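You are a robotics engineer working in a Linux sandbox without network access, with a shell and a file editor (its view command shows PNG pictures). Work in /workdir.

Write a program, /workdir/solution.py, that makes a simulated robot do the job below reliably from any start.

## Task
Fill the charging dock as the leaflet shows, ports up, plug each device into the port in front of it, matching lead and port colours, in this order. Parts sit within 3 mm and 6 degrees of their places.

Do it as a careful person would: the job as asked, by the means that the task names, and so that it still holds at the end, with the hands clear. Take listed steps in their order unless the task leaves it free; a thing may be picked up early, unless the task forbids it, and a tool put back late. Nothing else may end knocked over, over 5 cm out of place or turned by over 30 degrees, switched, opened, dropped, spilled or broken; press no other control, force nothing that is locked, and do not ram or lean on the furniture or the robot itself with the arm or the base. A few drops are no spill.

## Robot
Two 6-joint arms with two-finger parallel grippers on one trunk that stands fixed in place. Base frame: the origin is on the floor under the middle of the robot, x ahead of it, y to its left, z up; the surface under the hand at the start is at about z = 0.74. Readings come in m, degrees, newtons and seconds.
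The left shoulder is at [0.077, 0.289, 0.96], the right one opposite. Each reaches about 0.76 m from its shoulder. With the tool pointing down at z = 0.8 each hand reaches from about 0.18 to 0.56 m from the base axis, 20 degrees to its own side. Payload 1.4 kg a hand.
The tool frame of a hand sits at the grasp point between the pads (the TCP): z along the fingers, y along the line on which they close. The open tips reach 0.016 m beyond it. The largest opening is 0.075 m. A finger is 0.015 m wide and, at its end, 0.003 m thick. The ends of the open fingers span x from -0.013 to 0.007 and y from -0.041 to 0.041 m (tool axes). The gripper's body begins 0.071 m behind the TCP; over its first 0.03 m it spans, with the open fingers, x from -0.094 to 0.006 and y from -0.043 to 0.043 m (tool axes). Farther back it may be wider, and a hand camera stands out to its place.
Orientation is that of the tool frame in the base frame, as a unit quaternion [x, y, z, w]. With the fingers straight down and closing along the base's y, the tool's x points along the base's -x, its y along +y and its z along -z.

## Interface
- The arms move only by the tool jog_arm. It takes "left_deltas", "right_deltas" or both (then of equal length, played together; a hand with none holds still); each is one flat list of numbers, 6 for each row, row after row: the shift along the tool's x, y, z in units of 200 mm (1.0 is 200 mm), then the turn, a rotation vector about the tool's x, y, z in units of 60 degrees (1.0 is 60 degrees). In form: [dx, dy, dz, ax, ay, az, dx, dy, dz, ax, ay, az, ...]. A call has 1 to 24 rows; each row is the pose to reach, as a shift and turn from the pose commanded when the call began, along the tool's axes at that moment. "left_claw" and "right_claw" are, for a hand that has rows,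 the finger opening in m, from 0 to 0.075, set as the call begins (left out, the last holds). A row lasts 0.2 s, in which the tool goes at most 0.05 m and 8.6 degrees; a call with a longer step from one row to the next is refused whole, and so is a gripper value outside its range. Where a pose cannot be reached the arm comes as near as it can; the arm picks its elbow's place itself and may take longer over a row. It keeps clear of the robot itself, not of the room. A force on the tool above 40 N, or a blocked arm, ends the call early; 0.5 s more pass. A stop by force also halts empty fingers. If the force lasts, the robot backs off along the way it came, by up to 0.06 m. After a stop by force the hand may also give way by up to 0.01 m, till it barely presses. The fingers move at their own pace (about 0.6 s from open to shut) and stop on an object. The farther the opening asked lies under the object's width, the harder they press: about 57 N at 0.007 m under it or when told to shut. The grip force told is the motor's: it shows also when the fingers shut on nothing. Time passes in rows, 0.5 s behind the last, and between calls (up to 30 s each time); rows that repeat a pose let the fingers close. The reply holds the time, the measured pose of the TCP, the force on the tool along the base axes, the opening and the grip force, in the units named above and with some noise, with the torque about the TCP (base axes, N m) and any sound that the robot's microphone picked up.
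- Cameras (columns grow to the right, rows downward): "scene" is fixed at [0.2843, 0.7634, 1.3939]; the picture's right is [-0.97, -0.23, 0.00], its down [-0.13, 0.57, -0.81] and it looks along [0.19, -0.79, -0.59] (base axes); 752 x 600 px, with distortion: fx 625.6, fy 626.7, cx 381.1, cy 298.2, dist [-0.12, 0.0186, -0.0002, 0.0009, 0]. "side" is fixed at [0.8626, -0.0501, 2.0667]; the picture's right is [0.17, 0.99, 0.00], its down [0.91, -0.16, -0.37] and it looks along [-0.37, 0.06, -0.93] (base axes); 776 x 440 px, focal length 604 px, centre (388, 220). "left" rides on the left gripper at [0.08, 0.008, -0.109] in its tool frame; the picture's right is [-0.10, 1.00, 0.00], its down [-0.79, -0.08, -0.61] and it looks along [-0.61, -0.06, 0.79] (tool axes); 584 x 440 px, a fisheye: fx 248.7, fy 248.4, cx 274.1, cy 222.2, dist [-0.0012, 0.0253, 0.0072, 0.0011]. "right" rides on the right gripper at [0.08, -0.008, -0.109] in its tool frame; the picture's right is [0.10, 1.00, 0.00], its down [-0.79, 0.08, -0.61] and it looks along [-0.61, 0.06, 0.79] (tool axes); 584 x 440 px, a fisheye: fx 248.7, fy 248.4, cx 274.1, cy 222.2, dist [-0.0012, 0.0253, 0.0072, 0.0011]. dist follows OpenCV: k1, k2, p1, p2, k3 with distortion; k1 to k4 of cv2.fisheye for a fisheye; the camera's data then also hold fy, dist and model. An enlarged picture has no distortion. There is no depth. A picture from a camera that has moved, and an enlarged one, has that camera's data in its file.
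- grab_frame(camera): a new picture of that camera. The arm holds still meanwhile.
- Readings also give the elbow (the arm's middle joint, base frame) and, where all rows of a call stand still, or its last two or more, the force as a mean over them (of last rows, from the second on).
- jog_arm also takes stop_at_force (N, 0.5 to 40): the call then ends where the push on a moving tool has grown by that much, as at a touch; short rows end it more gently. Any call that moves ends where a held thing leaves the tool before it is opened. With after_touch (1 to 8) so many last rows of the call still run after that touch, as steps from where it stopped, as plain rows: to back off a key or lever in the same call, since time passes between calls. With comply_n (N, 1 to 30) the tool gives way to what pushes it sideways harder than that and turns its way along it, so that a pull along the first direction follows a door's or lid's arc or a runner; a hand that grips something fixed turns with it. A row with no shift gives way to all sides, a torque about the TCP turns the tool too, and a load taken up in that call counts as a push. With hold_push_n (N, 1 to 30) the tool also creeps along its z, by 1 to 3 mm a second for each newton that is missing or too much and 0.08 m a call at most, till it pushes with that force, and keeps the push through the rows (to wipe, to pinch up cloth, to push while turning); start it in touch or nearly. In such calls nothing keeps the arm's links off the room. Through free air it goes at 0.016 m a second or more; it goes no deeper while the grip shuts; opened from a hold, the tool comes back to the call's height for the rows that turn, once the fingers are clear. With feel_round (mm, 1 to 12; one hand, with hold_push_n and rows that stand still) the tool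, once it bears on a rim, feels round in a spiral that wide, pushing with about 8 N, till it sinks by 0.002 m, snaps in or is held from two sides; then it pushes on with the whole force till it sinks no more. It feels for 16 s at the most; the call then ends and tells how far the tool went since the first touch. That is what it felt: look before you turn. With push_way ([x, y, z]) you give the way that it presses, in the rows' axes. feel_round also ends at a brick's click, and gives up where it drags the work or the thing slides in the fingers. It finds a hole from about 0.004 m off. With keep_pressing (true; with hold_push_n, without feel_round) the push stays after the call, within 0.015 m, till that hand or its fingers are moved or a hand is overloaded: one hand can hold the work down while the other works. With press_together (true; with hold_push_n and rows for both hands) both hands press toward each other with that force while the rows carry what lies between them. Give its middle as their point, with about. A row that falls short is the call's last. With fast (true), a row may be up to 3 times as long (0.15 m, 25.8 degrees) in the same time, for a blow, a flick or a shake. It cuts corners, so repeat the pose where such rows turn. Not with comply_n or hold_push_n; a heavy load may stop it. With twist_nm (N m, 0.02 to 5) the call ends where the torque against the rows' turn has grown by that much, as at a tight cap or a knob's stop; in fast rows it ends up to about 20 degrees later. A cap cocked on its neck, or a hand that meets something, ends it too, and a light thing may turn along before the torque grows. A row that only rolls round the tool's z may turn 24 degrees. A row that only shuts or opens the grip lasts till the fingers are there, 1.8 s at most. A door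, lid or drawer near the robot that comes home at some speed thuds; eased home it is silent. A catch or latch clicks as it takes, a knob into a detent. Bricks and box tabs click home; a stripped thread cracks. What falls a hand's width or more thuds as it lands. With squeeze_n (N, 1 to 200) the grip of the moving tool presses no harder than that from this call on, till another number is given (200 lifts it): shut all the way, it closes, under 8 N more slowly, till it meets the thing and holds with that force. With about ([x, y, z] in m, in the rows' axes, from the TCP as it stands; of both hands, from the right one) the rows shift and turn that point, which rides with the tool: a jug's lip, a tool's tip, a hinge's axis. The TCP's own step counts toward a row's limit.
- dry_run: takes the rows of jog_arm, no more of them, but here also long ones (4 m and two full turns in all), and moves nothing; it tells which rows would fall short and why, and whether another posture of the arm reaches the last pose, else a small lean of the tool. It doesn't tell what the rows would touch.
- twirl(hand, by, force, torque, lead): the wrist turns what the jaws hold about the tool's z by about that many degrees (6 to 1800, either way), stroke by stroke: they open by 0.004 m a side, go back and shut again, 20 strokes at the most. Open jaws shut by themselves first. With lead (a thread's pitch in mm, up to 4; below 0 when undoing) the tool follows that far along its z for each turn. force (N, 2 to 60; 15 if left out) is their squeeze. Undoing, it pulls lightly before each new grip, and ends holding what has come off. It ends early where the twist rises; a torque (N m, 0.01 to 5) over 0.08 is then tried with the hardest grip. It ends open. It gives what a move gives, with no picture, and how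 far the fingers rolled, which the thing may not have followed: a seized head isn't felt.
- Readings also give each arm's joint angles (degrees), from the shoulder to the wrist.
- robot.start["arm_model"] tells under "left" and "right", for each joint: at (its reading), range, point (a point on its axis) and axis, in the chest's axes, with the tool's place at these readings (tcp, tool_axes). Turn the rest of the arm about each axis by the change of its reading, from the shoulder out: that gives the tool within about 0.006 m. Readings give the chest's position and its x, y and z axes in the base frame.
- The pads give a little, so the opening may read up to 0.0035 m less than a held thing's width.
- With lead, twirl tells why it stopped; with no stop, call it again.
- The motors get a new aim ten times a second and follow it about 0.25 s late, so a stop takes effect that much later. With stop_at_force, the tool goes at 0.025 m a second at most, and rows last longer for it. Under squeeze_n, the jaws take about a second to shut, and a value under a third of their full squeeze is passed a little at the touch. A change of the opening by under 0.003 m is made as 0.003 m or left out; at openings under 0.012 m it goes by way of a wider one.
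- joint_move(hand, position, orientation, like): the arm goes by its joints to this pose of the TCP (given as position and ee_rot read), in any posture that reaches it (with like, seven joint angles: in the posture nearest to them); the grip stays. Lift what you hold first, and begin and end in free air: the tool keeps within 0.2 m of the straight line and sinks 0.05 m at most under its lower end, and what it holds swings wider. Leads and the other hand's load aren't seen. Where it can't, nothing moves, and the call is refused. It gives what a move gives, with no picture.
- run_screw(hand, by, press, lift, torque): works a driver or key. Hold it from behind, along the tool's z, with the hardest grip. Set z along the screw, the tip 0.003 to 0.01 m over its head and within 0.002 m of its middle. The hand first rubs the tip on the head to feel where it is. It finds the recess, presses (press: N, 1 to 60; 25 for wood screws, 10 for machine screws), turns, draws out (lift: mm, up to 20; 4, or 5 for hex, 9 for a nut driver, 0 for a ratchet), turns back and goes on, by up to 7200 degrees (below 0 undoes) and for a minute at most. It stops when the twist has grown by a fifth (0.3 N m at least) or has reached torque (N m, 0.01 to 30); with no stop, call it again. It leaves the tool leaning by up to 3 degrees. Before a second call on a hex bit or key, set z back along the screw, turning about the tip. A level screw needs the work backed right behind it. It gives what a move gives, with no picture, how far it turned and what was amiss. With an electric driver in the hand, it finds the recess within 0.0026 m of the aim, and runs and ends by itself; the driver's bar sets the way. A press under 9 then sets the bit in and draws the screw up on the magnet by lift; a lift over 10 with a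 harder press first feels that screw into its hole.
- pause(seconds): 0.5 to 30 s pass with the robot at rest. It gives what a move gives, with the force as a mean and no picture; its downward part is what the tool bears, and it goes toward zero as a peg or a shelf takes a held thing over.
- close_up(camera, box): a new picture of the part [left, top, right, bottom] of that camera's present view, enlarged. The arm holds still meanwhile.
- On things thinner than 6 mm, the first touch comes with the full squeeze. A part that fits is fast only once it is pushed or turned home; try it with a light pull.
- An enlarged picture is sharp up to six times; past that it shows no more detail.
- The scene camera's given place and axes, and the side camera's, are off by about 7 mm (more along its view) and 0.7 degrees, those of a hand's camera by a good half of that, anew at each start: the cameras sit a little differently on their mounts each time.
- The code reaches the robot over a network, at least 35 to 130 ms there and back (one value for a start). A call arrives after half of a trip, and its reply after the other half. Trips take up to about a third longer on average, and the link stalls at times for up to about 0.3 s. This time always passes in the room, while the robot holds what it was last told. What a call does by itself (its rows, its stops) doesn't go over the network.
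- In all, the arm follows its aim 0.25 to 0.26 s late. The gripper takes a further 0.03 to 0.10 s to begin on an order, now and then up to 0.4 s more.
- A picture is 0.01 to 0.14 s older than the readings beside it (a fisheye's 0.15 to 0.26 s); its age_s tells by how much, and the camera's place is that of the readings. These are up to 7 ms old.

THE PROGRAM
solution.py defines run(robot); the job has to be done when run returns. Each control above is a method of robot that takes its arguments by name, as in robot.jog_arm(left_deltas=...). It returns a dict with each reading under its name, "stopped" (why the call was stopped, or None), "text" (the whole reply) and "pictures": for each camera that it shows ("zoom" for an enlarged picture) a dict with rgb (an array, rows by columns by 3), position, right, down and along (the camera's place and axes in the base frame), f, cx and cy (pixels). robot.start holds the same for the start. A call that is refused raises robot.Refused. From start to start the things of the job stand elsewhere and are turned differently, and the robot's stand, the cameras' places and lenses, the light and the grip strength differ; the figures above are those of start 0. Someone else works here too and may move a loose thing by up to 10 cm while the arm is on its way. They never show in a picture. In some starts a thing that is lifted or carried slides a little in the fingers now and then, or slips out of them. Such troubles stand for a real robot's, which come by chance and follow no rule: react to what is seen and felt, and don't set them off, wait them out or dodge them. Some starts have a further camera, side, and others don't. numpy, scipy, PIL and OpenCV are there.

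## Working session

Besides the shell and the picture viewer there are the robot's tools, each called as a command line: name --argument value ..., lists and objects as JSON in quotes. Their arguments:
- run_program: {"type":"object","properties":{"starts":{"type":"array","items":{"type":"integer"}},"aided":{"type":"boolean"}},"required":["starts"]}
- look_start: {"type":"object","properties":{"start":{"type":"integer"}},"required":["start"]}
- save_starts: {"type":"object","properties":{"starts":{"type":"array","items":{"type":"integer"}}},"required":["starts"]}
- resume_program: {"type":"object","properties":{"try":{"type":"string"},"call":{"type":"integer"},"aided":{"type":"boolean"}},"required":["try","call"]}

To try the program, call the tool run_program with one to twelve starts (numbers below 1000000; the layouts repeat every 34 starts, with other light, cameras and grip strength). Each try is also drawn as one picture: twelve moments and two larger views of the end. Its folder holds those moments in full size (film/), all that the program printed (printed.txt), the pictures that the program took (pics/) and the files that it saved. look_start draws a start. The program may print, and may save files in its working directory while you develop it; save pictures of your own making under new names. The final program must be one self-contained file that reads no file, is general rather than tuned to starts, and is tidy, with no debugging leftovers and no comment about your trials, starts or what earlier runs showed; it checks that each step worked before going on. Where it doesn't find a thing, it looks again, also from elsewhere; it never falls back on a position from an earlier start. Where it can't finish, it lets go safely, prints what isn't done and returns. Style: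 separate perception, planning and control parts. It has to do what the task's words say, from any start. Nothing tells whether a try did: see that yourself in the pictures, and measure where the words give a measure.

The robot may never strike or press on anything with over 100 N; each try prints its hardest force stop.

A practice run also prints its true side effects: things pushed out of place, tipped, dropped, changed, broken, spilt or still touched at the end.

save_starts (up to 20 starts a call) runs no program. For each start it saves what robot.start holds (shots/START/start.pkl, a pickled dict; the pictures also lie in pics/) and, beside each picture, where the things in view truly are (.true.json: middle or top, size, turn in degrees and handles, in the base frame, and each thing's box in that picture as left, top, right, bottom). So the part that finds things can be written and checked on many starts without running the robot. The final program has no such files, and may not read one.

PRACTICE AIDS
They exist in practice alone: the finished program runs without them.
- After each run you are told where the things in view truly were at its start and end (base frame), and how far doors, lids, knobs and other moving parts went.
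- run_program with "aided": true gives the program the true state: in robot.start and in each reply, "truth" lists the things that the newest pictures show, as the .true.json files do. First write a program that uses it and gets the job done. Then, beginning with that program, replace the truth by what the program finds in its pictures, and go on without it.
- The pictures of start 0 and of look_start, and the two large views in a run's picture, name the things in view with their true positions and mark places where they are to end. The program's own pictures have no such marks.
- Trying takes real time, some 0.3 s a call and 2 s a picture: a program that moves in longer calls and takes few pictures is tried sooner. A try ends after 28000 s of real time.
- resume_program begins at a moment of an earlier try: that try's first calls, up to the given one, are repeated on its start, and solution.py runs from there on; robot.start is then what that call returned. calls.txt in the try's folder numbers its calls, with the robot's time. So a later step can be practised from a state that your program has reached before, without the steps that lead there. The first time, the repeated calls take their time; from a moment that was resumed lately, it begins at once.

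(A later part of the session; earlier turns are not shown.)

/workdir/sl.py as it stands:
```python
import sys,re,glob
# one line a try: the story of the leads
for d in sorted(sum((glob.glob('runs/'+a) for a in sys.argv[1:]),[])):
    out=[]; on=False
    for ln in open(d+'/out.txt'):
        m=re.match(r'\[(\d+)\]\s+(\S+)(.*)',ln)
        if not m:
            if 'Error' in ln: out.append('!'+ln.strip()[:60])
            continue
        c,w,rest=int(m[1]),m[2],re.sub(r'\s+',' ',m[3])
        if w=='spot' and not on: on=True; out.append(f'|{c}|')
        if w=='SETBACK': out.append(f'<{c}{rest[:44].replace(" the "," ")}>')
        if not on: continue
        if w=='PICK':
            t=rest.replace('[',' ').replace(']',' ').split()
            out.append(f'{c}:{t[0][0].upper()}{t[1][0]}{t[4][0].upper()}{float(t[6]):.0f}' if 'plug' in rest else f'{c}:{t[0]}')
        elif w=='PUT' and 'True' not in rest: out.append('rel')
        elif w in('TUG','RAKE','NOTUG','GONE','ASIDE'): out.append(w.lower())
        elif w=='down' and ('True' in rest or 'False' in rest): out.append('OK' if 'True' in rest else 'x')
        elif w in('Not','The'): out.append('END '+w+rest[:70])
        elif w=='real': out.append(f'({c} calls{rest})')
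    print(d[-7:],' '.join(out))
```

```bash
cd /workdir && cat src/54_plan.py src/56_grip.py src/58_places.py
```

```text
# ======================================================================
# Planning: keeping clear
# ======================================================================

@dataclass
class Load:
    """What a hand carries: points in the tool frame, a length of lead that hangs down, and where a lead is tied."""
    points: np.ndarray
    hanging: float = 0.0
    tether: np.ndarray = None
    leash: float = 0.0


NO_LOAD = Load(np.zeros((0, 3)))


def hand_spheres(openings):
    """Centres and radii of spheres that cover the hand at one or more openings, with least to spare at the fingertips."""
    groups = []
    for z, opening in itertools.product((15.5, 11, 6, 0, -6, -12, -19, -27, -35, -44, -53, -62, -71), np.ravel(openings)):
        points = np.vstack(finger_section(z, opening, 3 + int((16 - z) / 12)))
        groups.append((points / MM, np.clip((10 - z) / 12, 0, 5)))
    groups += [(lattice((-80, -56, -32, -8), (-36, -12, 12, 36), [-86]), 22), (lattice([-44], [0], (-120, -150, -185)), 40),
               (lattice(range(0, 80, 13), (-5, 5), [-118]), 10), (lattice([87], (-9, 9), [-118]), 19)]
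    return (np.vstack([points for points, _ in groups]) * MM,
            np.concatenate([np.full(len(points), radius) for points, radius in groups]) * MM)


class Planner:
    """Tests poses of one arm against the things around it and finds ways between them."""

    MARGIN = 16 * MM
    EFFORT = np.array([1.0, 0.8, 0.6, 0.5, 0.5, 0.35])

    def __init__(self, chain, calibration):
        self.chain, self.calibration = chain, calibration
        self.random = np.random.default_rng(0)

    def slack(self, tools):
        return self.chain.slack(self.calibration.reading_for(tools))

    def clearance(self, tools, solids, opening, load=NO_LOAD):
        """How far the arm and its load stay from the table and the solids, for a stack of poses."""
        hand, radii = hand_spheres(opening)
        joints, axes, _ = self.chain.links(self.chain.solve(tools)[0])
        forearm = joints[:, 2:3] + np.linspace(0.4, 1, 4)[:, None] * (joints[:, 3:4] - joints[:, 2:3])
        motor = (tools @ self.chain.crossing)[:, None, :3] + 0.06 * self.chain.side * axes[:, 4:5]
        lead = tools[:, None, :3, 3] - np.arange(load.hanging - 0.025, 0, -0.02)[:, None] * Z
        centres = np.concatenate([apply(tools, np.vstack([hand, load.points])), forearm, motor, lead], 1)
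        radii = np.r_[radii, np.zeros(len(load.points)), np.full(5, 0.047), np.full(lead.shape[1], 0.025)]
        radii = np.broadcast_to(radii, centres.shape[:2])
        room = centres[..., 2] - TABLE_Z - radii
        for solid in solids:
            low, high = solid.corners.min(0), solid.corners.max(0)
            near = np.maximum(low - centres, centres - high).max(-1) < radii + 2 * self.MARGIN
            room[near] = np.minimum(room[near], solid.distance(centres[near]) - radii[near])
        if load.tether is not None:
            room[:, 0] = np.minimum(room[:, 0], load.leash - np.linalg.norm(tools[:, :3, 3] - load.tether, axis=1))
        return np.minimum(room.min(1), 2 * self.MARGIN)

    def sweep(self, start, goal, step, degrees):
        """Tool poses on the straight way between two sets of joint angles, without the first."""
        coarse = self.chain.forward(np.linspace(start, goal, 13))
        distance, angle = apart(coarse[:-1], coarse[1:])
        count = int(12 * max(distance.max() / step, angle.max() / degrees)) + 1
        return self.chain.forward(np.linspace(start, goal, count + 1)[1:])

    def route(self, start, goal, solids, opening, load=NO_LOAD):
        """Joint angles of the corners of a free way between two tool poses."""
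        ends = np.array([start, goal])
        tight = self.clearance(ends, solids, opening, load)
        end_angles, end_slack = self.chain.solve(ends)[0], self.slack(ends).min()

        def free(a, b):
            tools = self.sweep(a, b, 12 * MM, 4.0)
            reach = [distance + 0.002 * angle for distance, angle in (apart(end, tools) for end in ends)]
            needed = np.minimum(self.MARGIN, np.min(tight[:, None] + 0.15 * np.array(reach), 0)) - 1.5 * MM
            return (self.slack(tools).min() > min(1.0, end_slack - 0.5)
                    and np.all(self.clearance(tools, solids, opening, load) > needed))

        if self.slack(goal) < 0:
            raise Setback("a pose is out of reach")
        if free(*end_angles):
            return end_angles
        for scatter in (0.6, 1.0, 1.5, 1.5):
            nodes = np.vstack([end_angles, self.stopovers(ends, scatter, solids, opening, load)])
            cost = np.linalg.norm((nodes[:, None] - nodes) * self.EFFORT, axis=-1) + 8.0
            cost[0, 1] = cost[1, 0] = 0
            known = set()
            for _ in range(120):
                lengths, before = dijkstra(cost, indices=1, return_predecessors=True)
                if np.isinf(lengths[0]):
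                    break
                path = [0]
                while path[-1] != 1:
                    path.append(before[path[-1]])
                for a, b in zip(path, path[1:]):
                    if (a, b) not in known and not free(nodes[a], nodes[b]):
                        cost[a, b] = cost[b, a] = 0
                        break
                    known.add((a, b))
                else:
                    return nodes[path]
        raise Setback("no free way for the arm")

    def stopovers(self, ends, scatter, solids, opening, load):
        """Free postures above both ends of a way and around its middle."""
        lifts = lattice((0, -0.03, -0.07), [0], (0.025, 0.05, 0.09, 0.14))
        above = np.concatenate([shifted(end, lifts) for end in ends])
        a, b = self.chain.solve(ends)[0]
        angles = a + self.random.random((260, 1)) * (b - a)
        angles += scatter * (self.random.normal(size=(260, 6)) * (8, 12, 14, 18, 10, 18) + (0, -10, 0, -8, 0, 0))
        tools = np.concatenate([above, self.chain.forward(np.clip(angles, *self.chain.limits.T))])
        tools = tools[self.slack(tools) > 3]
        return self.chain.solve(tools[self.clearance(tools, solids, opening, load) > self.MARGIN][:70])[0]

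    def viewpoints(self, target, distances, solids, opening, elevation):
        """Free tool poses from which the camera looks down on a point, ahead of the fingers."""
        count = 2500
        draw = lambda low, high: self.random.uniform(low, high, count)
        bearing = heading(target - self.chain.root)
        rotations = turn(Z, bearing) @ turn(X, draw(-30, 30)) @ hand_rotation(draw(-85, 85) - 0.4 * bearing, draw(-20, 55))
        sights = dot(rotations, (turn(-Y, draw(-2, 22)) @ Z)[:, None])
        eyes = target - sights * draw(*distances)[:, None]
        tools = pose(eyes - rotations @ self.calibration.mount[:3, 3], rotations)
        tools = tools[(self.slack(tools) > 7) & (-sights[:, 2] > np.sin(np.radians(elevation)))][:400]
        return tools[self.clearance(tools, solids, opening) > self.MARGIN] if len(tools) else tools


# ======================================================================
# Planning: grips and the way of a part to its goal
# ======================================================================

PAD = np.array([0, 0, 8 * MM])
FINGERTIP = np.array([(-5, 0, 15.5), (6, 0, 15.5)]) * MM
HALF_TURNS = pose(rotation=turn(Z, np.array([0.0, 180.0])))
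STAND_OFF = 35 * MM
GRIP_PLAYS, RELEASE_PLAY = (16 * MM, 7 * MM), 7 * MM
PINCH_OPENING, PINCH_WIDTH = 13 * MM, 1.2 * MM


@dataclass
class Grip:
    """The tool's pose in a part's frame, and the part's width between the pads."""
    tool: np.ndarray
    width: float
    fee: float = 0.0

    def opening(self, play):
        return min(self.width + play, WIDE_OPEN)

    def rolled(self, shape):
        """The same grip on a plug that has rolled a quarter turn between the fingers."""
        return Grip(pose(rotation=turn(Z, 90)) @ self.tool, shape.size[:2].sum() - self.width)

    def closed_at(self, tool):
        """The grip that results when the fingers close at another pose, and square the part up between them."""
        closing = self.tool[:3, 1]
        pad = apply(tool, PAD)
        rotation = spin(np.cross(tool[:3, 1], closing)) @ tool[:3, :3]
        return replace(self, tool=pose(pad - closing * (pad @ closing) - rotation @ PAD, rotation))


def grips_of(shape, standing):
    """Grips on a part's upper end, and on its middle if it doesn't stand. The steep ones take it when it lies."""
    tilts = (0, 25, 53) if shape.is_plug else (-45, -25, -12, 0, 10, 20, 30, 40, 53)
    tilts += () if standing else (-135, -112, -90, -68, 70, 90, 110, 127) + (61, 78) * shape.is_plug
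    grips = []
    for yaw, tilt in itertools.product((0, 90, 180, 270), tilts):
        rotation, forward = hand_rotation(yaw, tilt), turn(Z, yaw) @ X * np.sign(tilt)
        height = shape.size[2] - min(14 * MM, 0.35 * shape.size[2]) if abs(tilt) < 60 else shape.body.centre[2]
        point = height * Z - rotation @ PAD
        if abs(tilt) > 42:
            beyond = np.max((point + FINGERTIP @ rotation.T) @ forward) - np.abs(forward) @ shape.size / 2 + 1.2 * MM
            point = point - max(beyond, 0) * forward
        edgewise = yaw % 180 == 90
        fee = 1.5 * edgewise + 0.5 * (tilt < 0) + (abs(tilt - 15) / 50 if abs(tilt) < 60 else abs(abs(tilt) - 90) / 80)
        grips.append(Grip(pose(point, rotation), shape.size[1 - edgewise], fee))
    return grips


def way_out(frames, tools):
    """The direction in which open fingers leave a part: backward if it stands, upward if it lies."""
    closing = tools[..., :3, 1]
    return np.where(np.abs(frames[..., 2, 2:3]) > 0.8, -tools[..., :3, 2], unit(Z - closing * closing[..., 2:]))


class Itinerary:
    """The cheapest chain of grips, and of up to `relays` stopovers, by which the arms bring a part to a goal."""

    MOVE_FEE = 4.0

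    def __init__(self, part, goals, stopovers, relays, planners, obstacles):
        self.part, self.planners, self.obstacles = part, planners, obstacles
        self.places = goals + stopovers
        self.ways = list(itertools.product(range(len(planners)), grips_of(part.shape, part.standing)))
        self.fees = np.array([place.fee for place in self.places])
        self.to_go = np.where(np.arange(len(self.places)) < len(goals), self.fees, np.inf)
        self.known_efforts = np.full((len(self.ways), len(self.places)), np.nan)
        for _ in range(relays):
            for way, onward in enumerate([self.onward(way) for way in range(len(self.ways))]):
                better = self.fees + onward < self.to_go
                self.to_go[better] = np.minimum(self.to_go[better], self.fees[better] + self.efforts(way, better) + onward)

    def efforts(self, way, chosen):
        """The efforts of one hand and grip at some of the places."""
        missing = np.flatnonzero(chosen & np.isnan(self.known_efforts[way]))
        if len(missing):
            self.known_efforts[way, missing] = self.efforts_at([self.places[k] for k in missing], *self.ways[way], RELEASE_PLAY).min(1)
        return self.known_efforts[way, chosen]

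    def onward(self, way):
        """What is left to pay once the part is held by one hand and grip."""
        useful = np.isfinite(self.to_go)
        return self.MOVE_FEE + np.min(self.efforts(way, useful) + self.to_go[useful], initial=np.inf)

    def efforts_at(self, places, hand, grip, play):
        """How awkward a grip is at each place, either way round; infinite where it can't be done."""
        planner = self.planners[hand]
        frames = np.array([place.frame for place in places])[:, None] @ HALF_TURNS
        rises = np.array([place.depth + 25 * MM for place in places])[:, None, None] * Z
        tools = frames @ grip.tool
        poses = np.array([tools, shifted(tools, rises), shifted(tools, STAND_OFF * way_out(frames, tools))])
        tilts = np.degrees(np.arccos(np.clip(-tools[..., 2, 2], -1, 1)))
        slack, hopeful = np.zeros(tilts.shape), (tilts < [[place.most_tilt] for place in places]) & (planner.chain.slack(tools) > -15)
        if hopeful.any():
            slack[hopeful] = planner.slack(poses[:, hopeful]).min(0)
        efforts, reached = np.full(slack.shape, np.inf), slack > 3
        if reached.any():
            room = planner.clearance(poses[:, reached].reshape(-1, 4, 4), self.obstacles, (grip.width, grip.opening(play)))
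            room = np.maximum(room.reshape(3, -1).min(0), 0) / MM
            eyes = (tools[reached] @ planner.calibration.mount)[:, :3, 3]
            hidden = ~in_sight(eyes, (frames[..., :3, 3] + rises - 22 * MM * Z)[reached], self.obstacles, 0.0)
            fees = grip.fee + hidden + np.maximum(tilts[reached] - 55, 0) / 9
            efforts[reached] = np.where(room > 0.3, fees + 8 / slack[reached] + 2 / (1 + room), np.inf)
        return efforts

    def best_grip(self):
        """The cost of the whole way from where the part is, and the hand, grip and play to begin it with."""
        here, best = [Place(self.part.grip_frame, self.part.depth)], (np.inf, None, None, None)
        for (way, (hand, grip)), play in itertools.product(enumerate(self.ways), GRIP_PLAYS):
            costs = self.efforts_at(here, hand, grip, play)[0] + 12 * MM / play
            if costs.min() + self.MOVE_FEE < best[0] and costs.min() + self.onward(way) < best[0]:
                best = costs.min() + self.onward(way), hand, Grip(HALF_TURNS[costs.argmin()] @ grip.tool, grip.width), play
        return best

    def best_place(self, hand, grip):
        """The cost of the rest of the way with the part held in some grip, the next place, and its pose there."""
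        touching = [place if place.depth else Place(shifted(place.frame, 4 * MM * Z)) for place in self.places]
        costs = self.efforts_at(touching, hand, grip, RELEASE_PLAY) + np.minimum(self.to_go, 100 + self.fees)[:, None]
        index, half_turn = np.unravel_index(costs.argmin(), costs.shape)
        return costs.min(), self.places[index], self.places[index].frame @ HALF_TURNS[half_turn]


def table_places(part, stances, spots, yaws):
    """Places where a part rests on the table."""
    return [Place(frame, fee=1.0) for stance in stances for spot in spots for frame in resting(part.shape, stance, spot, yaws)]


def spots_near(scene, part, point, count):
    """The free spots, handy for the arms, that are nearest to a point and have room for a part."""
    spots = scene.free_spots(part, part.shape.size[0 if part.standing else 2] / 2 + 14 * MM)
    spots = spots[(spots[:, 0] > 0.24) & (spots[:, 0] < 0.56) & (np.abs(spots[:, 1]) < 0.46)]
    return spots[np.argsort(np.linalg.norm(spots[:, :2] - point, axis=1))[:2 * count:2]]


def stopovers(scene, part, goals):
    """Places where a part can wait for another grip."""
    shape, places = part.shape, []
    if shape.is_plug:
        lead = scene.lead_of(part)
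        spots = lead.waiting_spot - 0.02 * lead.outward + lattice((0, 0.03), (0, -0.04, 0.04), [0])
        return [replace(place, fee=1 + abs(skew) / 30) for skew in (0, -25, 25, -55, 55)
                for place in table_places(part, LYING, spots, np.array([heading(-lead.outward) + skew]))]
    if shape is DIVIDER:
        places = scene.empty(scene.slots + scene.rack_slots[1:])
    elif shape is DEVICES[0]:
        places = scene.empty(scene.rack_slots[:1])
    elif shape.has_port:
        places = table_places(part, STANDING, spots_near(scene, part, (0.34, 0), 45), np.arange(0, 180, 45.0))
    if not part.standing:
        places += table_places(part, LYING, spots_near(scene, part, (0.34, 0), 40)[::4], np.arange(0, 360, 30.0))
    return [place for place in places if place not in goals]


def aside_places(scene, part, points):
    """Places on the table where a device stands well away from some points."""
    spots = spots_near(scene, part, (0.34, 0.3), 200)
    away = np.linalg.norm(spots[:, None, :2] - np.array(points)[:, :2], axis=-1).min(1)
    return table_places(part, STANDING, spots[away > min(0.24, away.max() - 0.04)][:30], np.arange(0, 180, 45.0))


def ways_to_lay(scene, lead, planner, load, tilt, splay):
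    """Free ways to lay a hanging lead down toward its port, so that its plugs trail out to the waiting spot.

    The hand keeps its `tilt` if it can, and the angle `splay` that it had to the plugs when the lead still lay.
    """
    paid_out, solids = np.arange(-0.035, load.hanging + 0.02, 8 * MM)[:, None], scene.solids(*lead.loose_plugs)
    options = np.array(list(itertools.product((0, 0.03, 0.06, 0.09), range(-75, 76, 25), (0, -20, 20, -40), (0, 1), (0.02, 0.05))))
    for inset, skew, lean, mirrored, low in options[np.argsort(np.abs(options) @ (60, 0.04, 0.05, 0.3, 20))]:
        rotation = hand_rotation(heading(lead.outward) + (splay if mirrored else -splay) + skew, tilt + lean)
        course = np.maximum(load.hanging - paid_out, low) * Z + (0.03 - inset - np.maximum(paid_out, 0)) * lead.outward
        tools = pose(lead.waiting_spot + course - rotation @ FINGERTIP.mean(0), rotation)
        if (planner.slack(tools[::-3]).min() > 3 and planner.slack(tools[0]) > 3
                and planner.clearance(tools[:1], solids, PINCH_OPENING, load)[0] > 5 * MM
                and planner.clearance(tools[::-3], solids, PINCH_OPENING).min() > 8 * MM):
            yield tools


def touching(spots, rotations):
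    """Tool poses in which the lowest corner of the shut fingertips touches the table at some spots."""
    corners = np.vstack([FINGERTIP + 3 * MM * Y, FINGERTIP - 3 * MM * Y]) @ rotations.swapaxes(1, 2)
    weights = corners[..., 2:] < corners[..., 2:].min(1, keepdims=True) + 0.1 * MM
    return pose(spots * (1, 1, 0) + TABLE_Z * Z - np.sum(weights * corners, 1) / weights.sum(1), rotations)


def tugs(scene, lead, planner, points, yaws):
    """Ways to take a lead by its cord and lay it down anew, the best first: pinch, lift, load and laying."""
    nearest, tether = lead.distance_to_tips(points), lead.tether()
    index, half_turn, tilt = lattice(range(len(points)), (0, 180), (-15, 0, 15, 30, 40, 45, 49)).astype(int).T
    tools = touching(points[index], hand_rotation(yaws[index] + half_turn, tilt))
    hanging = LEAD_LENGTH - nearest[index] - 0.015 if tether is None else nearest[index] + 0.01
    outward = (points[index] - planner.chain.root) * (1, 1, 0)
    handy = unit(outward) * np.clip(np.linalg.norm(outward, axis=1, keepdims=True), 0.24, 0.57)
    lifted = shifted(tools, handy - outward + (hanging[:, None] + 0.035) * Z)
    slack = np.minimum(planner.slack(tools), planner.slack(lifted))
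    room = planner.clearance(shifted(tools, 6 * MM * Z), scene.solids(), PINCH_OPENING)
    splays = heading(lead.tips.mean(0) - points[index]) - yaws[index] - half_turn
    costs = (hanging + 0.02 * np.abs(np.cos(np.radians(splays))) if tether is None else np.abs(hanging - 0.08)) / 0.02
    costs = np.where((slack > 3) & (room > 4 * MM), costs + np.abs(tilt) / 40 + 8 / np.maximum(slack, 1), np.inf)
    for k in np.argsort(costs)[:min(np.isfinite(costs).sum(), 12)]:
        load = replace(NO_LOAD, hanging=hanging[k], tether=tether, leash=LEAD_LENGTH - 0.05 - hanging[k])
        yield from ((tools[k], lifted[k], load, laying) for laying in ways_to_lay(scene, lead, planner, load, tilt[k], splays[k]))


def rakes(scene, lead, planner, points, yaws):
    """Strokes of the shut fingers that draw a far cord closer, the best first."""
    index, roll, tilt = lattice(range(len(points)), (0, -45, 45, -80, 80), (30, 40, 48, 55, 60)).astype(int).T
    outward = unit((points[index] - planner.chain.root) * (1, 1, 0))
    bearings = heading(outward)
    tools = touching(points[index] + 0.013 * outward, hand_rotation(bearings, tilt) @ turn(Z, roll))
    usable = (np.abs(wrap(yaws[index] - bearings, 180)) > 45) & (planner.slack(tools) > 3) & (points[index, 0] > 0.55)
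    for k in np.argsort(tilt / 20 + np.abs(roll) / 90 - lead.distance_to_tips(points)[index] / 0.025):
        stroke = shifted(tools[k], -np.arange(0, 0.085, 0.005)[:, None] * outward[k])
        if usable[k] and planner.clearance(shifted(stroke, 6 * MM * Z), scene.solids(*scene.plugs), 0.0).min() > 4 * MM:
            yield stroke
```

```bash
cd /workdir && cat src/34_search.py src/36_fit.py src/38_leads.py
```

```text
# ======================================================================
# Perception: searching for a part by its colour and silhouette
# ======================================================================

STANDING = np.eye(3)[None]
ROLLING = turn(Y, 90) @ turn(Z, np.arange(0, 180, 30.0))
LYING = ROLLING[::3]


class Evidence:
    """How much each pixel of a view looks like a tint, and how far the sight is free there.

    `solids` stand in the way, and so may anything of the `veils` tints. `alike` are known things
    of the same tint, which tell nothing new.
    """
    COARSE = 4

    def __init__(self, view, tint, solids, alike=(), veils=()):
        self.view = view
        ratios = cv2.GaussianBlur(view.image, (0, 0), 0.6) / view.table
        own = likeness(ratios, tint)
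        self.layer = (own / (own + likeness(ratios, "table") + 0.12)).astype(np.float32)
        columns, rows = np.meshgrid(np.arange(0, view.width + self.COARSE, self.COARSE),
                                    np.arange(0, view.height + self.COARSE, self.COARSE))
        ahead = view.eye + view.rays(np.stack([columns, rows], -1))
        depth = np.min([solid.entry(view.eye, ahead) for solid in [*view.blockers, *solids]], 0, initial=9.0)
        for solid in alike:
            depth[solid.entry(view.eye, ahead, MM) <= depth + 3 * MM] = 0
        coarse = view.sample(np.stack([columns, rows], -1).reshape(-1, 2)) / view.table
        for veil in veils:
            depth[likeness(coarse, veil) > 0.25 + likeness(coarse, "table")] = 0
        self.depth = ndimage.minimum_filter(depth.reshape(rows.shape), 2).astype(np.float32)

    def read(self, points, layer=None):
        """The layer's values at points, and whether they are in sight."""
        pixels = self.view.project(points)
        free = self.view.sample(pixels / self.COARSE, self.depth) + 4 * MM
        seen = self.view.shows(pixels) & (np.linalg.norm(points - self.view.eye, axis=-1) < free)
        return self.view.sample(pixels, self.layer if layer is None else layer), seen

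    def girth(self, points):
        """The radius of the largest ball around each point that would show the tint all over."""
        inside = cv2.distanceTransform((self.layer > 0.45).astype(np.uint8), cv2.DIST_L2, 3)
        radius, seen = self.read(points, inside)
        return radius * np.linalg.norm(points - self.view.eye, axis=-1) / self.view.focal[0], seen


def agreement(shape, frames, evidence, margin):
    """How well the views bear out a part at each of a stack of poses, from below 0 up to 1."""
    block, axes = shape.body, frames[:, :3, :3].swapaxes(1, 2)
    centres, half = apply(frames, block.centre[None]), block.size / 2 - 0.3 * block.rounding
    core = apply(frames, block.centre + np.vstack([CUBE * (0.5, 0.3, 0.7), [(0, 0, 0)]]) * block.size)
    spots = apply(frames, shape.marks[:, :3])
    stations = np.array([-0.75, -0.25, 0.25, 0.75])[:, None] * (axes * half[:, None])[:, :, None, None]
    total, weight = np.zeros(len(frames)), np.full(len(frames), 0.25)
    for witness in evidence:
        sight = centres - witness.view.eye
        distance = np.linalg.norm(sight, axis=-1)
        across = np.cross(axes, unit(sight))
        lengths = np.linalg.norm(across, axis=-1) * np.sqrt(half)
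        lengths = (lengths / lengths.sum(1, keepdims=True) / 8)[:, :, None, None]
        across = unit(across)
        corners = (np.sign(across @ axes.swapaxes(1, 2)) * (1 - np.eye(3)) * half) @ axes
        sides = np.array([-1, 1])[:, None, None]
        rim = centres[:, None, None] + stations + sides * corners[:, :, None, None]
        step = np.maximum(margin, 1.3 * distance / witness.view.focal[0])[..., None, None, None]
        step = step * sides * across[:, :, None, None]
        (inner, inner_seen), (outer, outer_seen) = witness.read(rim - step), witness.read(rim + step)
        seen = lengths * (inner_seen & outer_seen)
        filled, core_seen = witness.read(core)
        marked, marks_seen = witness.read(spots)
        total += np.sum(seen * (inner - outer), axis=(1, 2, 3)) - 0.5 * np.mean(core_seen * np.maximum(0.75 - filled, 0), 1)
        total -= 0.07 * np.sum(marks_seen * np.maximum(np.abs(marked - shape.marks[:, 3]) - 0.25, 0), 1)
        weight += 0.85 * seen.sum(axis=(1, 2, 3)) + 0.15 * core_seen.mean(1)
    return total / weight


def blobs(shape, evidence, low, high, count):
    """Points in a box where the views agree on a lump of the part's colour and thickness."""
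    thickness, widest = np.sort(shape.body.size)[:2]
    step = np.clip(thickness / 2, 3.5 * MM, 8 * MM)
    grid = np.stack(np.meshgrid(*(np.arange(a, b, step) for a, b in zip(low, high)), indexing="ij"), -1)
    votes, voters = np.zeros(grid.shape[:3]), np.full(grid.shape[:3], 1.5)
    for witness in evidence:
        radius, seen = witness.girth(grid)
        votes += seen * (np.minimum(radius / (0.38 * thickness), 1) ** 2 * (radius < 0.8 * widest) - 0.3 * (radius == 0))
        voters += seen
    votes = ndimage.gaussian_filter(votes / voters, 0.8)
    peaks = (votes == ndimage.maximum_filter(votes, int(shape.body.size[2] / step * 0.6) | 1)) & (votes > 0.1)
    return grid[peaks][np.argsort(-votes[peaks])[:count]]


def evolve(shape, frames, evidence, freedom, random):
    """Breeds poses toward the best agreement. `freedom` tells which of the base's six axes may change."""
    size = shape.body.size
    for share in (1.0, 0.7, 0.5, 0.35, 0.25, 0.17, 0.1, 0.06):
        margin = np.clip(share * 0.12 * size.max(), 0.05 * size.max(), 0.45 * size.min())
        scores = agreement(shape, frames, evidence, margin)
        best = np.argsort(-scores)[:max(4, int(24 * share))]
        parents = frames[np.resize(best, 160)]
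        steps = random.normal(size=(160, 6)) * freedom * share * np.r_[[0.2 * size.max()] * 3, [0.45] * 3]
        steps *= random.random((160, 6)) < 0.6
        steps[:len(best)] = 0
        middles = apply(parents, shape.body.centre[None])[:, 0] + steps[:, :3]
        frames = pose(middles, spin(steps[:, 3:]) @ parents[:, :3, :3]) @ pose(-shape.body.centre)
    return float(scores[best[0]]), frames[0]


def resting(shape, stance, middles, yaws, level=TABLE_Z):
    """Poses of a part that rests on a level in a stance, with its middle above given points."""
    height = np.abs(stance[2]) @ shape.body.size / 2
    middles = np.asarray(middles) * (1, 1, 0) + (level + height) * Z
    return pose(middles, turn(Z, yaws) @ stance) @ pose(-shape.body.centre)


def search(shape, evidence, low, high, stances, tumbling=False, count=5):
    """Likely poses of a part in a box, each with its agreement and whether it rests flat, the best first."""
    random, size, broods = np.random.default_rng(0), shape.body.size, []
    for blob in blobs(shape, evidence, low, high, 4 * count):
        scatter = blob + random.normal(size=(300, 3)) * 0.12 * size.max()
        for stance in stances:
            if blob[2] < TABLE_Z + np.abs(stance[2]) @ size + 12 * MM:
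                broods.append((resting(shape, stance, scatter, random.uniform(0, 360, 300)), True))
        if tumbling:
            broods.append((pose(scatter, Rotation.random(300, random_state=random).as_matrix()) @ pose(-shape.body.centre), False))
    broods.sort(key=lambda brood: -agreement(shape, brood[0], evidence, 0.45 * size.min()).max())
    found = []
    for flat in (True, False):
        for frames in [frames for frames, rests in broods if rests == flat][:count]:
            score, frame = evolve(shape, frames, evidence, np.array([1, 1, 0, 0, 0, 1]) if flat else np.ones(6), random)
            found.append((score + 0.03 * flat, frame, flat))
    return sorted(found, key=lambda entry: -entry[0])


# ======================================================================
# Perception: measuring a part whose pose is roughly known
# ======================================================================

FINE_REACHES = (4 * MM, 3 * MM, 2 * MM, 1.2 * MM, 0.8 * MM)
WIDE_REACHES = (11 * MM, 7 * MM, *FINE_REACHES)


def fit_part(views, shape, guess, pivot, prior, others, reaches=FINE_REACHES):
    """Fits a part's edges. `prior` tells how far it may shift and turn along the axes of the `pivot` frame."""
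    inside = inverse(pivot) @ guess
    fit = fit_pose(views, lambda view, frame: shape_edges(shape, view, frame @ inside, others).placed(inside),
                   pivot, prior, reaches)
    carry = adjoint(inside)
    return Fit(fit.frame @ inside, carry.T @ fit.information @ carry, fit.support, fit.count)


def best_fit(views, shape, guess, pivot, prior, slack, others, enough):
    """Fits a part near its guessed pose. Unless that has `enough` support, climbs on in steps as long as `slack`."""
    best, inside = fit_part(views, shape, guess, pivot, prior, others, FINE_REACHES[1:]), inverse(pivot) @ guess
    to_beat = best.support + 0.1
    for attempt, step in enumerate(np.random.default_rng(0).normal(size=(20, 6)) * slack):
        if best.support > (0.86 if attempt else enough):
            break
        start = nudged(best.frame @ inverse(inside), step * (attempt > 0))
        fit = fit_part(views, shape, start @ inside, start, slack, others, WIDE_REACHES[min(attempt, 1):])
        if fit.support > to_beat and fit.count > 0.9 * best.count:
            best, to_beat = fit, fit.support + 0.03
    return best


def port_up(view, shape, frame, others):
    """A device's pose, turned end for end if the view shows that its port is at the other end."""
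    ends = frame, frame @ pose(shape.size[2] * Z, turn(X, 180))
    for end, other_end in (ends, ends[::-1]):
        rim = socket_edges(shape)
        points = apply(end, rim.points)
        if unit(view.eye - points[0]) @ end[:3, 2] > 0.4 and view.sees(points, others).all():
            found = match_edges(view, rim, end, 2.5 * MM, faintest=9.0)
            return end if len(found.points) > 0.4 * found.sought else other_end
    return frame


def colour_share(views, shape, frame, others):
    """How much of what the views show of a part's place has the part's colour."""
    block = shape.body
    points = apply(frame, block.centre + lattice(*[(-0.3, -0.1, 0.1, 0.3)] * 3) * block.size)
    ratios = np.vstack([view.sample(view.project(points[view.sees(points, others)])) / view.table for view in views])
    return float(np.mean(likeness(ratios, block.tint) > 0.08 + likeness(ratios, "table"))) if len(ratios) else 0.0


def anchor(view, edges, others, shift_mm):
    """Moves a view so that edges of known place show where they belong. Tells whether that worked."""
    edges = edges[view.sees(edges.points, others)]
    if len(edges.points) < 25:
        return False
    middle = pose(edges.points.mean(0))
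    model = edges.placed(inverse(middle))
    fit = fit_pose([view], lambda *_: model, middle, spreads(shift_mm, 0.15 * shift_mm), (2.2 * shift_mm * MM, *FINE_REACHES))
    print("   anchor", round(fit.support, 2), fit.count, gap(middle, fit.frame) * U)
    if fit.support > 0.5:
        view.frame = middle @ inverse(fit.frame) @ view.frame
    return fit.support > 0.5


def anchor_at_socket(view, mouth, others, shift_mm):
    """Moves a view across its line of sight so that a socket's dark hole shows where it belongs. Tells whether that worked."""
    edges = Edges.rectangle((0, 0, 0), SOCKET_HOLE, corner=0.3 * MM, step=0.5 * MM)
    sides = edges.across @ (1, 2, 0)
    edges = edges.placed(mouth)
    seen = view.sees(edges.points, others) & (unit(view.eye - mouth[:3, 3])[2] > 0.12)
    scale = view.focal[0] / (inverse(view.frame) @ mouth)[2, 3]
    steps = np.arange(-2.5, 2.51, 1 / 30) * shift_mm * MM
    shifts = lattice(steps, steps, [0])
    light = np.log(view.image.mean(-1) + 10)
    rim, hole = (view.sample(view.project(edges.points + out * MM * edges.across) + scale * shifts[:, None, :2], light) for out in (0.35, -0.55))
    contrast = np.tanh((rim - hole) / 0.2)
    means = [contrast[:, seen & (sides == side)].mean(1) for side in set(sides[seen]) if np.sum(seen & (sides == side)) > 2]
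    if len(means) < 2:
        return False
    merit = (np.mean(means, 0) + np.min(means, 0)) / 2 - 0.02 * (np.linalg.norm(shifts, axis=1) / (shift_mm * MM)) ** 2
    best = (merit > merit.max() - 0.04) & (np.linalg.norm(shifts - shifts[merit.argmax()], axis=1) < 0.6 * MM)
    print("   socket", round(merit.max(), 2), len(means), shifts[best].mean(0)[:2] * 1000)
    if merit.max() > 0.6:
        view.frame = view.frame @ pose(-shifts[best].mean(0))
    return merit.max() > 0.6


# ======================================================================
# Perception: leads
# ======================================================================

def plug_pivot(shape, frame):
    """A level frame in the middle of a lying plug, with x along its length."""
    return flat_pose(*apply(frame, shape.body.centre), heading(frame[:3, 2]))


def plug_poses(shape, views, evidence, spot, others):
    """Likely poses of a plug near a spot, each with a merit that grows with its colour's and its edges' agreement."""
    low, high = np.maximum(spot - 0.045, (-1, -1, TABLE_Z + 3 * MM)), spot + (0.045, 0.045, 0.025)
    for score, frame, rests in search(shape, evidence, low, high, ROLLING, tumbling=True):
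        prior = spreads([2, 2, 1.5], [6, 2 if rests else 5, 5])
        fits = [fit_part([view], shape, frame, plug_pivot(shape, frame), prior, others, FINE_REACHES[1:4]) for view in views]
        yield score + 0.1 * rests + sum(fit.support * fit.count for fit in fits) / max(sum(fit.count for fit in fits), 40), frame


def squared(shape, frame):
    """The pose that closing fingers give a lying plug: rolled flat or on edge, and down on the table if that is near."""
    stance = LYING[int(abs(frame[2, 0]) < 0.84 * abs(frame[2, 1]))]
    pitch = np.degrees(np.arcsin(frame[2, 2]))
    stance = turn(-Y, pitch * (abs(pitch) > 8)) @ stance
    middle = apply(frame, shape.body.centre)
    level = middle[2] - np.abs(stance[2]) @ shape.body.size / 2
    return resting(shape, stance, middle, heading(frame[:3, 2]), TABLE_Z if level < TABLE_Z + 8 * MM else level)


def cord_filters(yaw):
    """Weights, on a grid of millimetres, that average along a cord and over the strip on either side of it."""
    cells = lattice(range(-13, 14), range(-13, 14), [0]) @ turn(Z, yaw)
    along, across = (cells[:, k].reshape(27, 27) for k in (0, 1))
    bands = [np.clip(half + 0.5 - np.abs(across - middle), 0, 1) * (np.abs(along) < 7.5) for middle, half in ((0, 1), (-7, 2.5), (7, 2.5))]
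    return [(band / band.sum()).astype(np.float32) for band in bands]


def cord_points(views, colour, low, high, solids):
    """Points where all views that see them show a cord on the table with room beside it, and its direction there."""
    grid, yaws = level_grid((low[0], high[0]), (low[1], high[1]), TABLE_Z + CORD_RADIUS, MM), np.arange(0, 180, 15.0)
    sharp, weakest, voters = 0.0, 1.0, 0
    for view in views:
        ratios = view.sample(view.project(grid)) / view.table
        own, table = likeness(ratios, colour), likeness(ratios, "table")
        anything = np.max([likeness(ratios, name) for name in (*COLOURS, "black")], 0)
        own, anything = ((layer / (layer + table + 0.12)).astype(np.float32) for layer in (own, anything))
        ridges = []
        for middle, *sides in map(cord_filters, yaws):
            ridges.append(cv2.filter2D(own, -1, middle) - np.maximum(*(cv2.filter2D(anything, -1, side) for side in sides)))
        seen = ndimage.minimum_filter(np.kron(view.sees(grid[::4, ::4], solids), np.ones((4, 4), bool))[:len(grid), :grid.shape[1]], 13)
        sharp = sharp + np.maximum(ridges, 0) * seen
        weakest = np.minimum(weakest, np.where(seen, ndimage.maximum_filter(np.array(ridges), (3, 5, 5), mode="wrap"), 1))
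        voters = voters + seen
    merit = sharp / np.maximum(voters, 1) * (weakest > 0.17) * (voters >= min(2, len(views)))
    best = merit.max(0)
    peaks = (best == ndimage.maximum_filter(best, 5)) & (best > 0.17)
    return grid[peaks], yaws[merit.argmax(0)[peaks]]
```

```bash
cd /workdir && cp -r src src_ctx9 && python3 sl.py '024*'; cat sm.py | head -30; cat an22.py; cat res.py; ls runs | tail -14
```

```text
start34 |510| tug tug 582:WrL37 OK 627:NrL12 OK <701 white lead is nowhere to be seen> <742 white lead is nowhere to be seen> rake tug 845:WwR37 OK 878:WwR-33 <889 right arm was stopped: out of reach> OK <972 white lead is nowhere to be seen> tug 1041:WbR37 OK 1082:NbR29 1085:NbR20 (1097 calls 2700 cpu 241)
start35 |377| tug 418:WrL37 OK 466:NrL-22 OK tug tug 580:WwL37 OK <679 white lead is nowhere to be seen> 690:NwR-0 rel 712:NwR0 rel 738:NwR0 rel 762:NwR0 rel 786:NwR0 rel 809:NwR0 rel 831:NwR0 rel 853:NwR0 rel 875:NwR0 rel 897:NwR0 rel 920:NwR0 rel 942:NwR0 rel 964:NwR0 rel 987:NwR0 rel <999 white lead does not get to its place> 1009:NwR0 rel 1031:NwR0 rel 1053:NwR0 rel 1075:NwR0 rel (1089 calls 2701 cpu 284)
start39 |433| tug 474:WrR37 OK 518:NrR12 <553 right arm was stopped: stopped in row 5> <586 right arm was stopped: stopped in row 3> aside 609:NrR29 <640 right arm was stopped: stopped in row 5> x x x <731 right arm was stopped: stopped in row 5> aside <753 white lead is out of sight> tug 799:WwR37 OK <883 white lead is nowhere to be seen> <926 white lead is nowhere to be seen> <971 white lead is nowhere to be seen> tug (1008 calls 2701 cpu 238)
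start40 <282 left arm was stopped: stopped in row 5 > |442| tug 478:WrR37 OK <515 right arm was stopped: out of reach> 525:NrR-4 OK 560:NrR-26 568:NrR-25 <582 right arm was stopped: out of reach> rel <588 right arm was stopped: stopped in row 5> aside 604:NrR23 607:NrR29 x OK tug 720:WwR37 OK <806 white lead is nowhere to be seen> <811 right arm was stopped: out of reach> <871 white lead is nowhere to be seen> <876 right arm was stopped: out of reach> tug 930:WbR37 OK (969 calls 2701 cpu 246)
start42 |426| tug 463:WrR37 OK 507:NrR-25 rel 528:NrR29 OK 559:NrR-25 <578 narrow red plug is not in hand as i> <587 narrow red plug is not in hand as i> aside rel <596 right arm was stopped: stopped in row 1> aside 611:NrR0 rel 633:NrR29 OK rake tug 745:WwR37 OK <792 white lead is out of sight> <802 white lead is out of sight> <813 white lead is out of sight> <823 white lead is out of sight> tug 871:WbR37 <900 right arm was stopped: stopped in row 5> <924 right arm was stopped: stopped in row 5> aside (947 calls 2705 cpu 244)
start43 |428| tug 470:WrR37 OK 514:NrR-20 rel 535:NrL20 OK tug 652:WwR37 x OK 717:NwR-20 rel 739:NwR29 OK tug 831:WbR37 <859 right arm was stopped: stopped in row 5> rel 877:WbR25 884:WbR38 887:WbR36 OK 933:NbR-5 <961 right arm was stopped: stopped in row 5> <983 right arm was stopped: stopped in row 5> aside (985 calls 2708 cpu 209)
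start46 |556| tug 602:WrR37 OK 661:NrL12 OK tug 748:WwR37 OK 844:NwR0 850:NwR-16 rel <926 white lead is nowhere to be seen> 986:NwR0 rel 1062:NwR0 rel 1152:NwR0 rel 1222:NwR0 rel (1235 calls 2703 cpu 286)
start49 <203 left arm was stopped: out of reach> <372 no way for divider> <394 no way for divider> <414 no way for divider> <436 no way for divider> <458 no way for divider> <478 no way for divider> <501 no way for divider>
start54 |337| tug tug tug 442:WrL37 OK 490:NrL-22 <510 narrow red plug is not where it was> 521:NrR-20 rel tug 576:NrL20 OK 609:NrL-25 <632 left arm was stopped: out of reach> <633 no place for narrow red plug> aside notug <717 no way for narrow red plug> <749 white lead is nowhere to be seen> <780 white lead is nowhere to be seen> tug 861:WwR37 OK 905:NwR0 rel 927:NwR29 x (982 calls 2700 cpu 254)
start58 |362| tug 398:WrL37 OK 444:NrL-22 447:NrL-14 <463 narrow red plug is not where it was> notug <480 no way for narrow red plug> notug <496 no way for narrow red plug> notug <512 no way for narrow red plug> <551 white lead is out of sight> tug rake tug <735 white lead is nowhere to be seen> tug tug tug 947:WwL-22 rel tug tug tug 1065:WwL37 OK 1108:NwR12 (1126 calls 2703 cpu 328)
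start61 |475| 480:WrR29 rel 503:WrR37 OK 544:NrR12 OK 574:NrR-26 <606 right arm was stopped: out of reach> <607 no place for narrow red plug> aside <610 no place for narrow red plug> aside <612 no place for narrow red plug> aside aside <615 right arm was stopped: stopped in row 9> aside tug <647 right arm was stopped: stopped in row 4> rake tug 743:WwR37 <781 right arm was stopped: stopped in row 5> aside END Not in place: narrow red plug, wide white plug, narrow white plug, wide b (788 calls 2050 cpu 194)
start62 <395 no free way for arm> <396 no free way for arm> |526| tug 568:WrL37 OK 613:NrL21 x OK 664:NrL-51 <684 narrow red plug is not in hand as i> <693 left arm was stopped: out of reach> aside 714:NrR29 x x x x x x x <908 narrow red plug does not go in> x x x (1011 calls 2702 cpu 185)
import sys,re
# compact story of a try: python3 sm.py RUN [from_call] [to_call] [extra words]
run=sys.argv[1]; a=int(sys.argv[2]) if len(sys.argv)>2 else 0; b=int(sys.argv[3]) if len(sys.argv)>3 else 99999; extra=sys.argv[4:]
out=[]; taps=0
for ln in open(f'runs/{run}/out.txt'):
    m=re.match(r'\[(\d+)\]\s+(\S+)(.*)',ln)
    if not m:
        if 'Error' in ln or 'File' in ln: out.append('\n'+ln.rstrip())
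        continue
    c,w,rest=int(m[1]),m[2],re.sub(r'\s+',' ',m[3])
    if not a<=c<=b: continue
    if w in extra or 'all' in extra: out.append(f'\n[{c}] {w}{rest[:130]}')
    elif w=='PICK': out.append(f'\n[{c}] PICK{re.sub(r"(\d)\.\d*(?=[ \]])",r"\1",rest)[:60]}')
    elif w=='PUT': out.append(' PUT'+(' goal' if 'True' in rest else ' relay'))
    elif w=='tap': out.append(' t')
    elif w=='align': out.append(' a')
    elif w=='down': out.append(' d'+rest.replace('[',' ').split()[2])
    elif w=='measure': x=re.search(r'([\d.]+) \d+ ([\d.]+) \[',rest); out.append(f' m{x[1]}/{x[2]}')
    elif w.isupper(): out.append(f'\n[{c}] {w}{rest[:130]}')
print(''.join(out))
import sys,pickle,time
from rp import *
import lib
from lib import *
exec(open('exp/snap.py').read())
def job_at(r,call=None):
    sn=pickle.load(open(r.d+'/snaps.pkl','rb')); k=max(c for c in sn if call is None or c<=call) if call is None or any(c<=call for c in sn) else min(sn)
    J=load_job(sn[k],None,vars(lib))
    if J.scene.bare.shape!=J.scene.cells.shape[:2]: J.scene.bare=np.zeros(J.scene.cells.shape[:2],bool)
    for a in J.arms:
        if not hasattr(a,'partner'): a.partner,a.snapped=J.arms[a is J.arms[0]],False
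    return J
if __name__=='__main__':
    r=Run('018_start4'); J=job_at(r)
    ks=[k for k in r.files if r.log[k][0]=='grab_frame' and 45<k<73]
    views=[r.view(k) for k in ks]; print(ks)
    part=J.scene.devices[1]; part.frame=None
    ev=J.eyes.evidence(views,part); shape=part.shape
    corners = (*TABLE_AREA[0], TABLE_Z + 3 * MM), (*TABLE_AREA[1], TABLE_Z + shape.size[2])
    print(blobs(shape,ev,*corners,20)*1000)
    for st,tb in ((STANDING,False),(LYING,True)):
        for sc,f,flat in search(shape,ev,*corners,st,tb):
            t=time.time()
            fit=fit_part(views,shape,f,pose(apply(f,shape.body.centre)),spreads([8,8,1],[.5,.5,10]),J.scene.solids(part),WIDE_REACHES[:4])
            print(round(sc,2),flat,apply(f,shape.body.centre)*1000,round(fit.support,2),fit.count,apply(fit.frame,shape.body.centre)*1000,round(time.time()-t,1))
"""res.py RUN INDEX [script]: builds solution.py to go on from the last snapshot at or before my log index; prints the call to resume at."""
import sys,glob,pickle,os,re
run,idx=sys.argv[1],int(sys.argv[2]); d=glob.glob(f'/workdir/runs/{run}')[0]
sn=pickle.load(open(d+'/snaps.pkl','rb')); k=max(c for c in sn if c<=idx)
m=re.search(r'^_BASE=(\d+)',open(d+'/solution.py').read(),re.M); base=int(m[1]) if m else 0
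script=open(sys.argv[3]).read() if len(sys.argv)>3 else 'def go(job,robot): job.do()\n'
open('/workdir/exp/_resume.py','w').write(open('/workdir/exp/snap.py').read()+f'\n_BASE={base+k}\n_STATE={sn[k]!r}\n'+script+'''
def run(robot):
    job=load_job(_STATE,robot,globals())
    for a in job.arms:
        if not isinstance(a.load,Load): a.load=Load(a.load)
        if not hasattr(a,'partner'): a.partner,a.snapped=job.arms[a is job.arms[0]],False
    if job.scene.bare.shape!=job.scene.cells.shape[:2]: job.scene.bare=np.zeros(job.scene.cells.shape[:2],bool)
    go(job,robot)
''')
os.system('python3 /workdir/build.py /workdir/exp/_resume.py /workdir/exp/log.py'); print(os.path.basename(d),'index',k,'call',base+k, 'snaps',sorted(sn))
022_start20
023_start20
024_start34
024_start35
024_start39
024_start40
024_start42
024_start43
024_start46
024_start49
024_start54
024_start58
024_start61
024_start62
```

```bash
cd /workdir && python3 sm.py 024_start35 600 760 all | cut -c1-170 | head -90; cat mont.py; ls runs/024_start35/pics | awk -F_ '{print}' | sed -n '150,200p' | tr '\n' ' '
```

```text
[601] home [ 1.51 0.32 7.94 0.23 -0.54 -0.23] [ 0.3 -0.3 1.8]
[602] home [-0.15 -0.61 5.66 0.23 -0.38 -0.23] [0.3 0. 1.9]
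[603] home [-0.73 0.35 3.96 0.13 -0.38 -0.28] [0.3 0.6 1.3]
[604] anchor 0.68 97 [-1.01 -1.81 -0.23 0.15 0.09 -0.57]
[604] gauge wide white plug 1 0.65 71 0.0 [ 0.13 -0.07 0.43 -0.65 -0.07 0.07]
[605] anchor 0.93 162 [ 0.01 -0.25 -0.12 -0.08 0.04 -0.01]
[605] side 0.92 83 [-0.45 -0.04 -0.49 0.08 0.2 -0.04]
[606] home [ 0.71 -0.13 2.95 -0.19 -0.33 0.02] [-1.3 3.2 0.2]
[607] home [-0.54 -0.03 2.3 -0.08 -0.23 -0.19] [1.2 0.1 0.3]
[608] dip [-0.39 0.23 7.89 -0.03 -0.33 -0.03] [ 0. -0.4 1.6]
[609] press 5 [-0.5 1.15 4.43 0.03 -0.23 -0.13] [ 0.2 -1.7 5.5] False
[610] press 10 [-2.47 2.05 1.22 0.35 0.28 -0.23] [ 2.6 -1.7 7.6] False
[611] press 15 [-3.83 2.39 -3.47 0.26 0.79 -0.27] [ 2.9 -0.2 10.2] True
[613] down [ 0.72 0.92 0.57 -0.08 -0.49 0.32] [ 2. -2.7 -5.4] True
[616] anchor 0.65 95 [-0.48 0.21 0.67 0.05 0.02 -0.04]
[616] measure wide white plug 0.71 67 0.48 [ 0.08 0.31 0.28 -0.53 -1.99 2.95]
[623] spot white [466.25 566.25 807.75]
[630] spot white [672.5 258.75 807.75]
[630] spot white [387.5 618.75 744. ]
[635] spot white [796.25 262.5 785.25]
[635] spot white [713.75 48.75 807.75]
[651] spot white [687.5 363.75 751.5 ]
[657] spot white [710. 183.75 762.75]
[657] spot white [717.5 138.75 759. ]
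[657] spot white [740. 116.25 792.75]
[679] spot white [717.5 345. 800.25]
[679] spot white [687.5 360. 755.25]
[679] spot white [702.5 251.25 759. ]
[679] spot white [713.75 146.25 759. ]
[679] spot white [717.5 285. 792.75]
[679] SETBACK the white lead is nowhere to be seen
[686] spot white [335. -37.5 751.5]
[690] plug narrow white plug 1.36 [327.09 -51.12 746.45] [0.58 0.81 0. ] -0.0
[690] HANDY white 21.3 2
[690] PICK narrow white plug 21.3 right [54.45 -0. -0. ] 0.016
[693] measure narrow white plug 0.59 92 1.0 [-0.78 0.08 0.15 -0.12 0.04 -1.55]
[697] gripped 7.0 7.5 [-1. -0.1 2.4]
[698] PUT 11.9 False [ 258.79 -211.26 746.45]
[708] spot white [ 342.5 -108.75 747.75]
[712] plug narrow white plug 1.61 [ 337.69 -128.29 747.46] [0.19 0.98 0. ] 0.5
[712] HANDY white 21.2 2
[712] PICK narrow white plug 21.2 right [78.92 0. -0. ] 0.016
[716] measure narrow white plug 0.77 116 1.0 [-1.92 1.15 -0.1 1.55 2.8 2.41]
[720] gripped 7.0 7.5 [-1.2 0.6 2.7]
[721] PUT 11.9 False [ 258.79 -211.26 746.45]
[733] spot white [ 323.75 -116.25 744. ]
[738] plug narrow white plug 1.58 [ 314.63 -140.92 747.46] [0.35 0.94 0. ] 0.5
[738] HANDY white 21.2 2
[738] PICK narrow white plug 21.2 right [69.81 0. -0. ] 0.016
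[741] measure narrow white plug 0.75 114 1.0 [-0.14 0.22 0.54 1.29 1.97 -1.31]
[745] gripped 7.0 7.5 [-0.6 0.1 0.4]
[746] PUT 11.9 False [ 258.79 -211.26 746.45]
[757] spot white [ 327.5 -131.25 747.75]
  File "solution.py", line 2074, in close_views
  File "solution.py", line 1846, in look
  File "solution.py", line 2754, in call
import sys
from PIL import Image, ImageDraw
def mont(files,out,cols=2,w=776,label=True):
    ims=[Image.open(f).convert('RGB') for f in files]
    ims=[i.resize((w,int(i.height*w/i.width)),Image.LANCZOS) for i in ims]
    h=max(i.height for i in ims)
    W=Image.new('RGB',(w*cols,h*((len(ims)+cols-1)//cols)))
    for k,i in enumerate(ims):
        if label: ImageDraw.Draw(i).text((3,3),files[k].split('/')[-1],fill=(255,255,0))
        W.paste(i,((k%cols)*w,(k//cols)*h))
    W.save(out)
if __name__=='__main__':
    mont(sys.argv[4:],sys.argv[1],int(sys.argv[2]),int(sys.argv[3]))
1116_zoom.png 1119_zoom.json 1119_zoom.png 1131_zoom.json 1131_zoom.png 1133_zoom.json 1133_zoom.png 1135_zoom.json 1135_zoom.png 1137_zoom.json 1137_zoom.png 1139_zoom.json 1139_zoom.png 1142_zoom.json 1142_zoom.png 118_zoom.json 118_zoom.png 123_zoom.json 123_zoom.png 133_zoom.json 133_zoom.png 138_zoom.json 138_zoom.png 188_zoom.json 188_zoom.png 193_zoom.json 193_zoom.png 202_zoom.json 202_zoom.png 207_zoom.json 207_zoom.png 216_zoom.json 216_zoom.png 220_zoom.json 220_zoom.png 228_zoom.json 228_zoom.png 233_zoom.json 233_zoom.png 242_zoom.json 242_zoom.png 246_zoom.json 246_zoom.png 254_zoom.json 254_zoom.png 255_zoom.json 255_zoom.png 257_zoom.json 257_zoom.png 262_zoom.json 262_zoom.png 
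```

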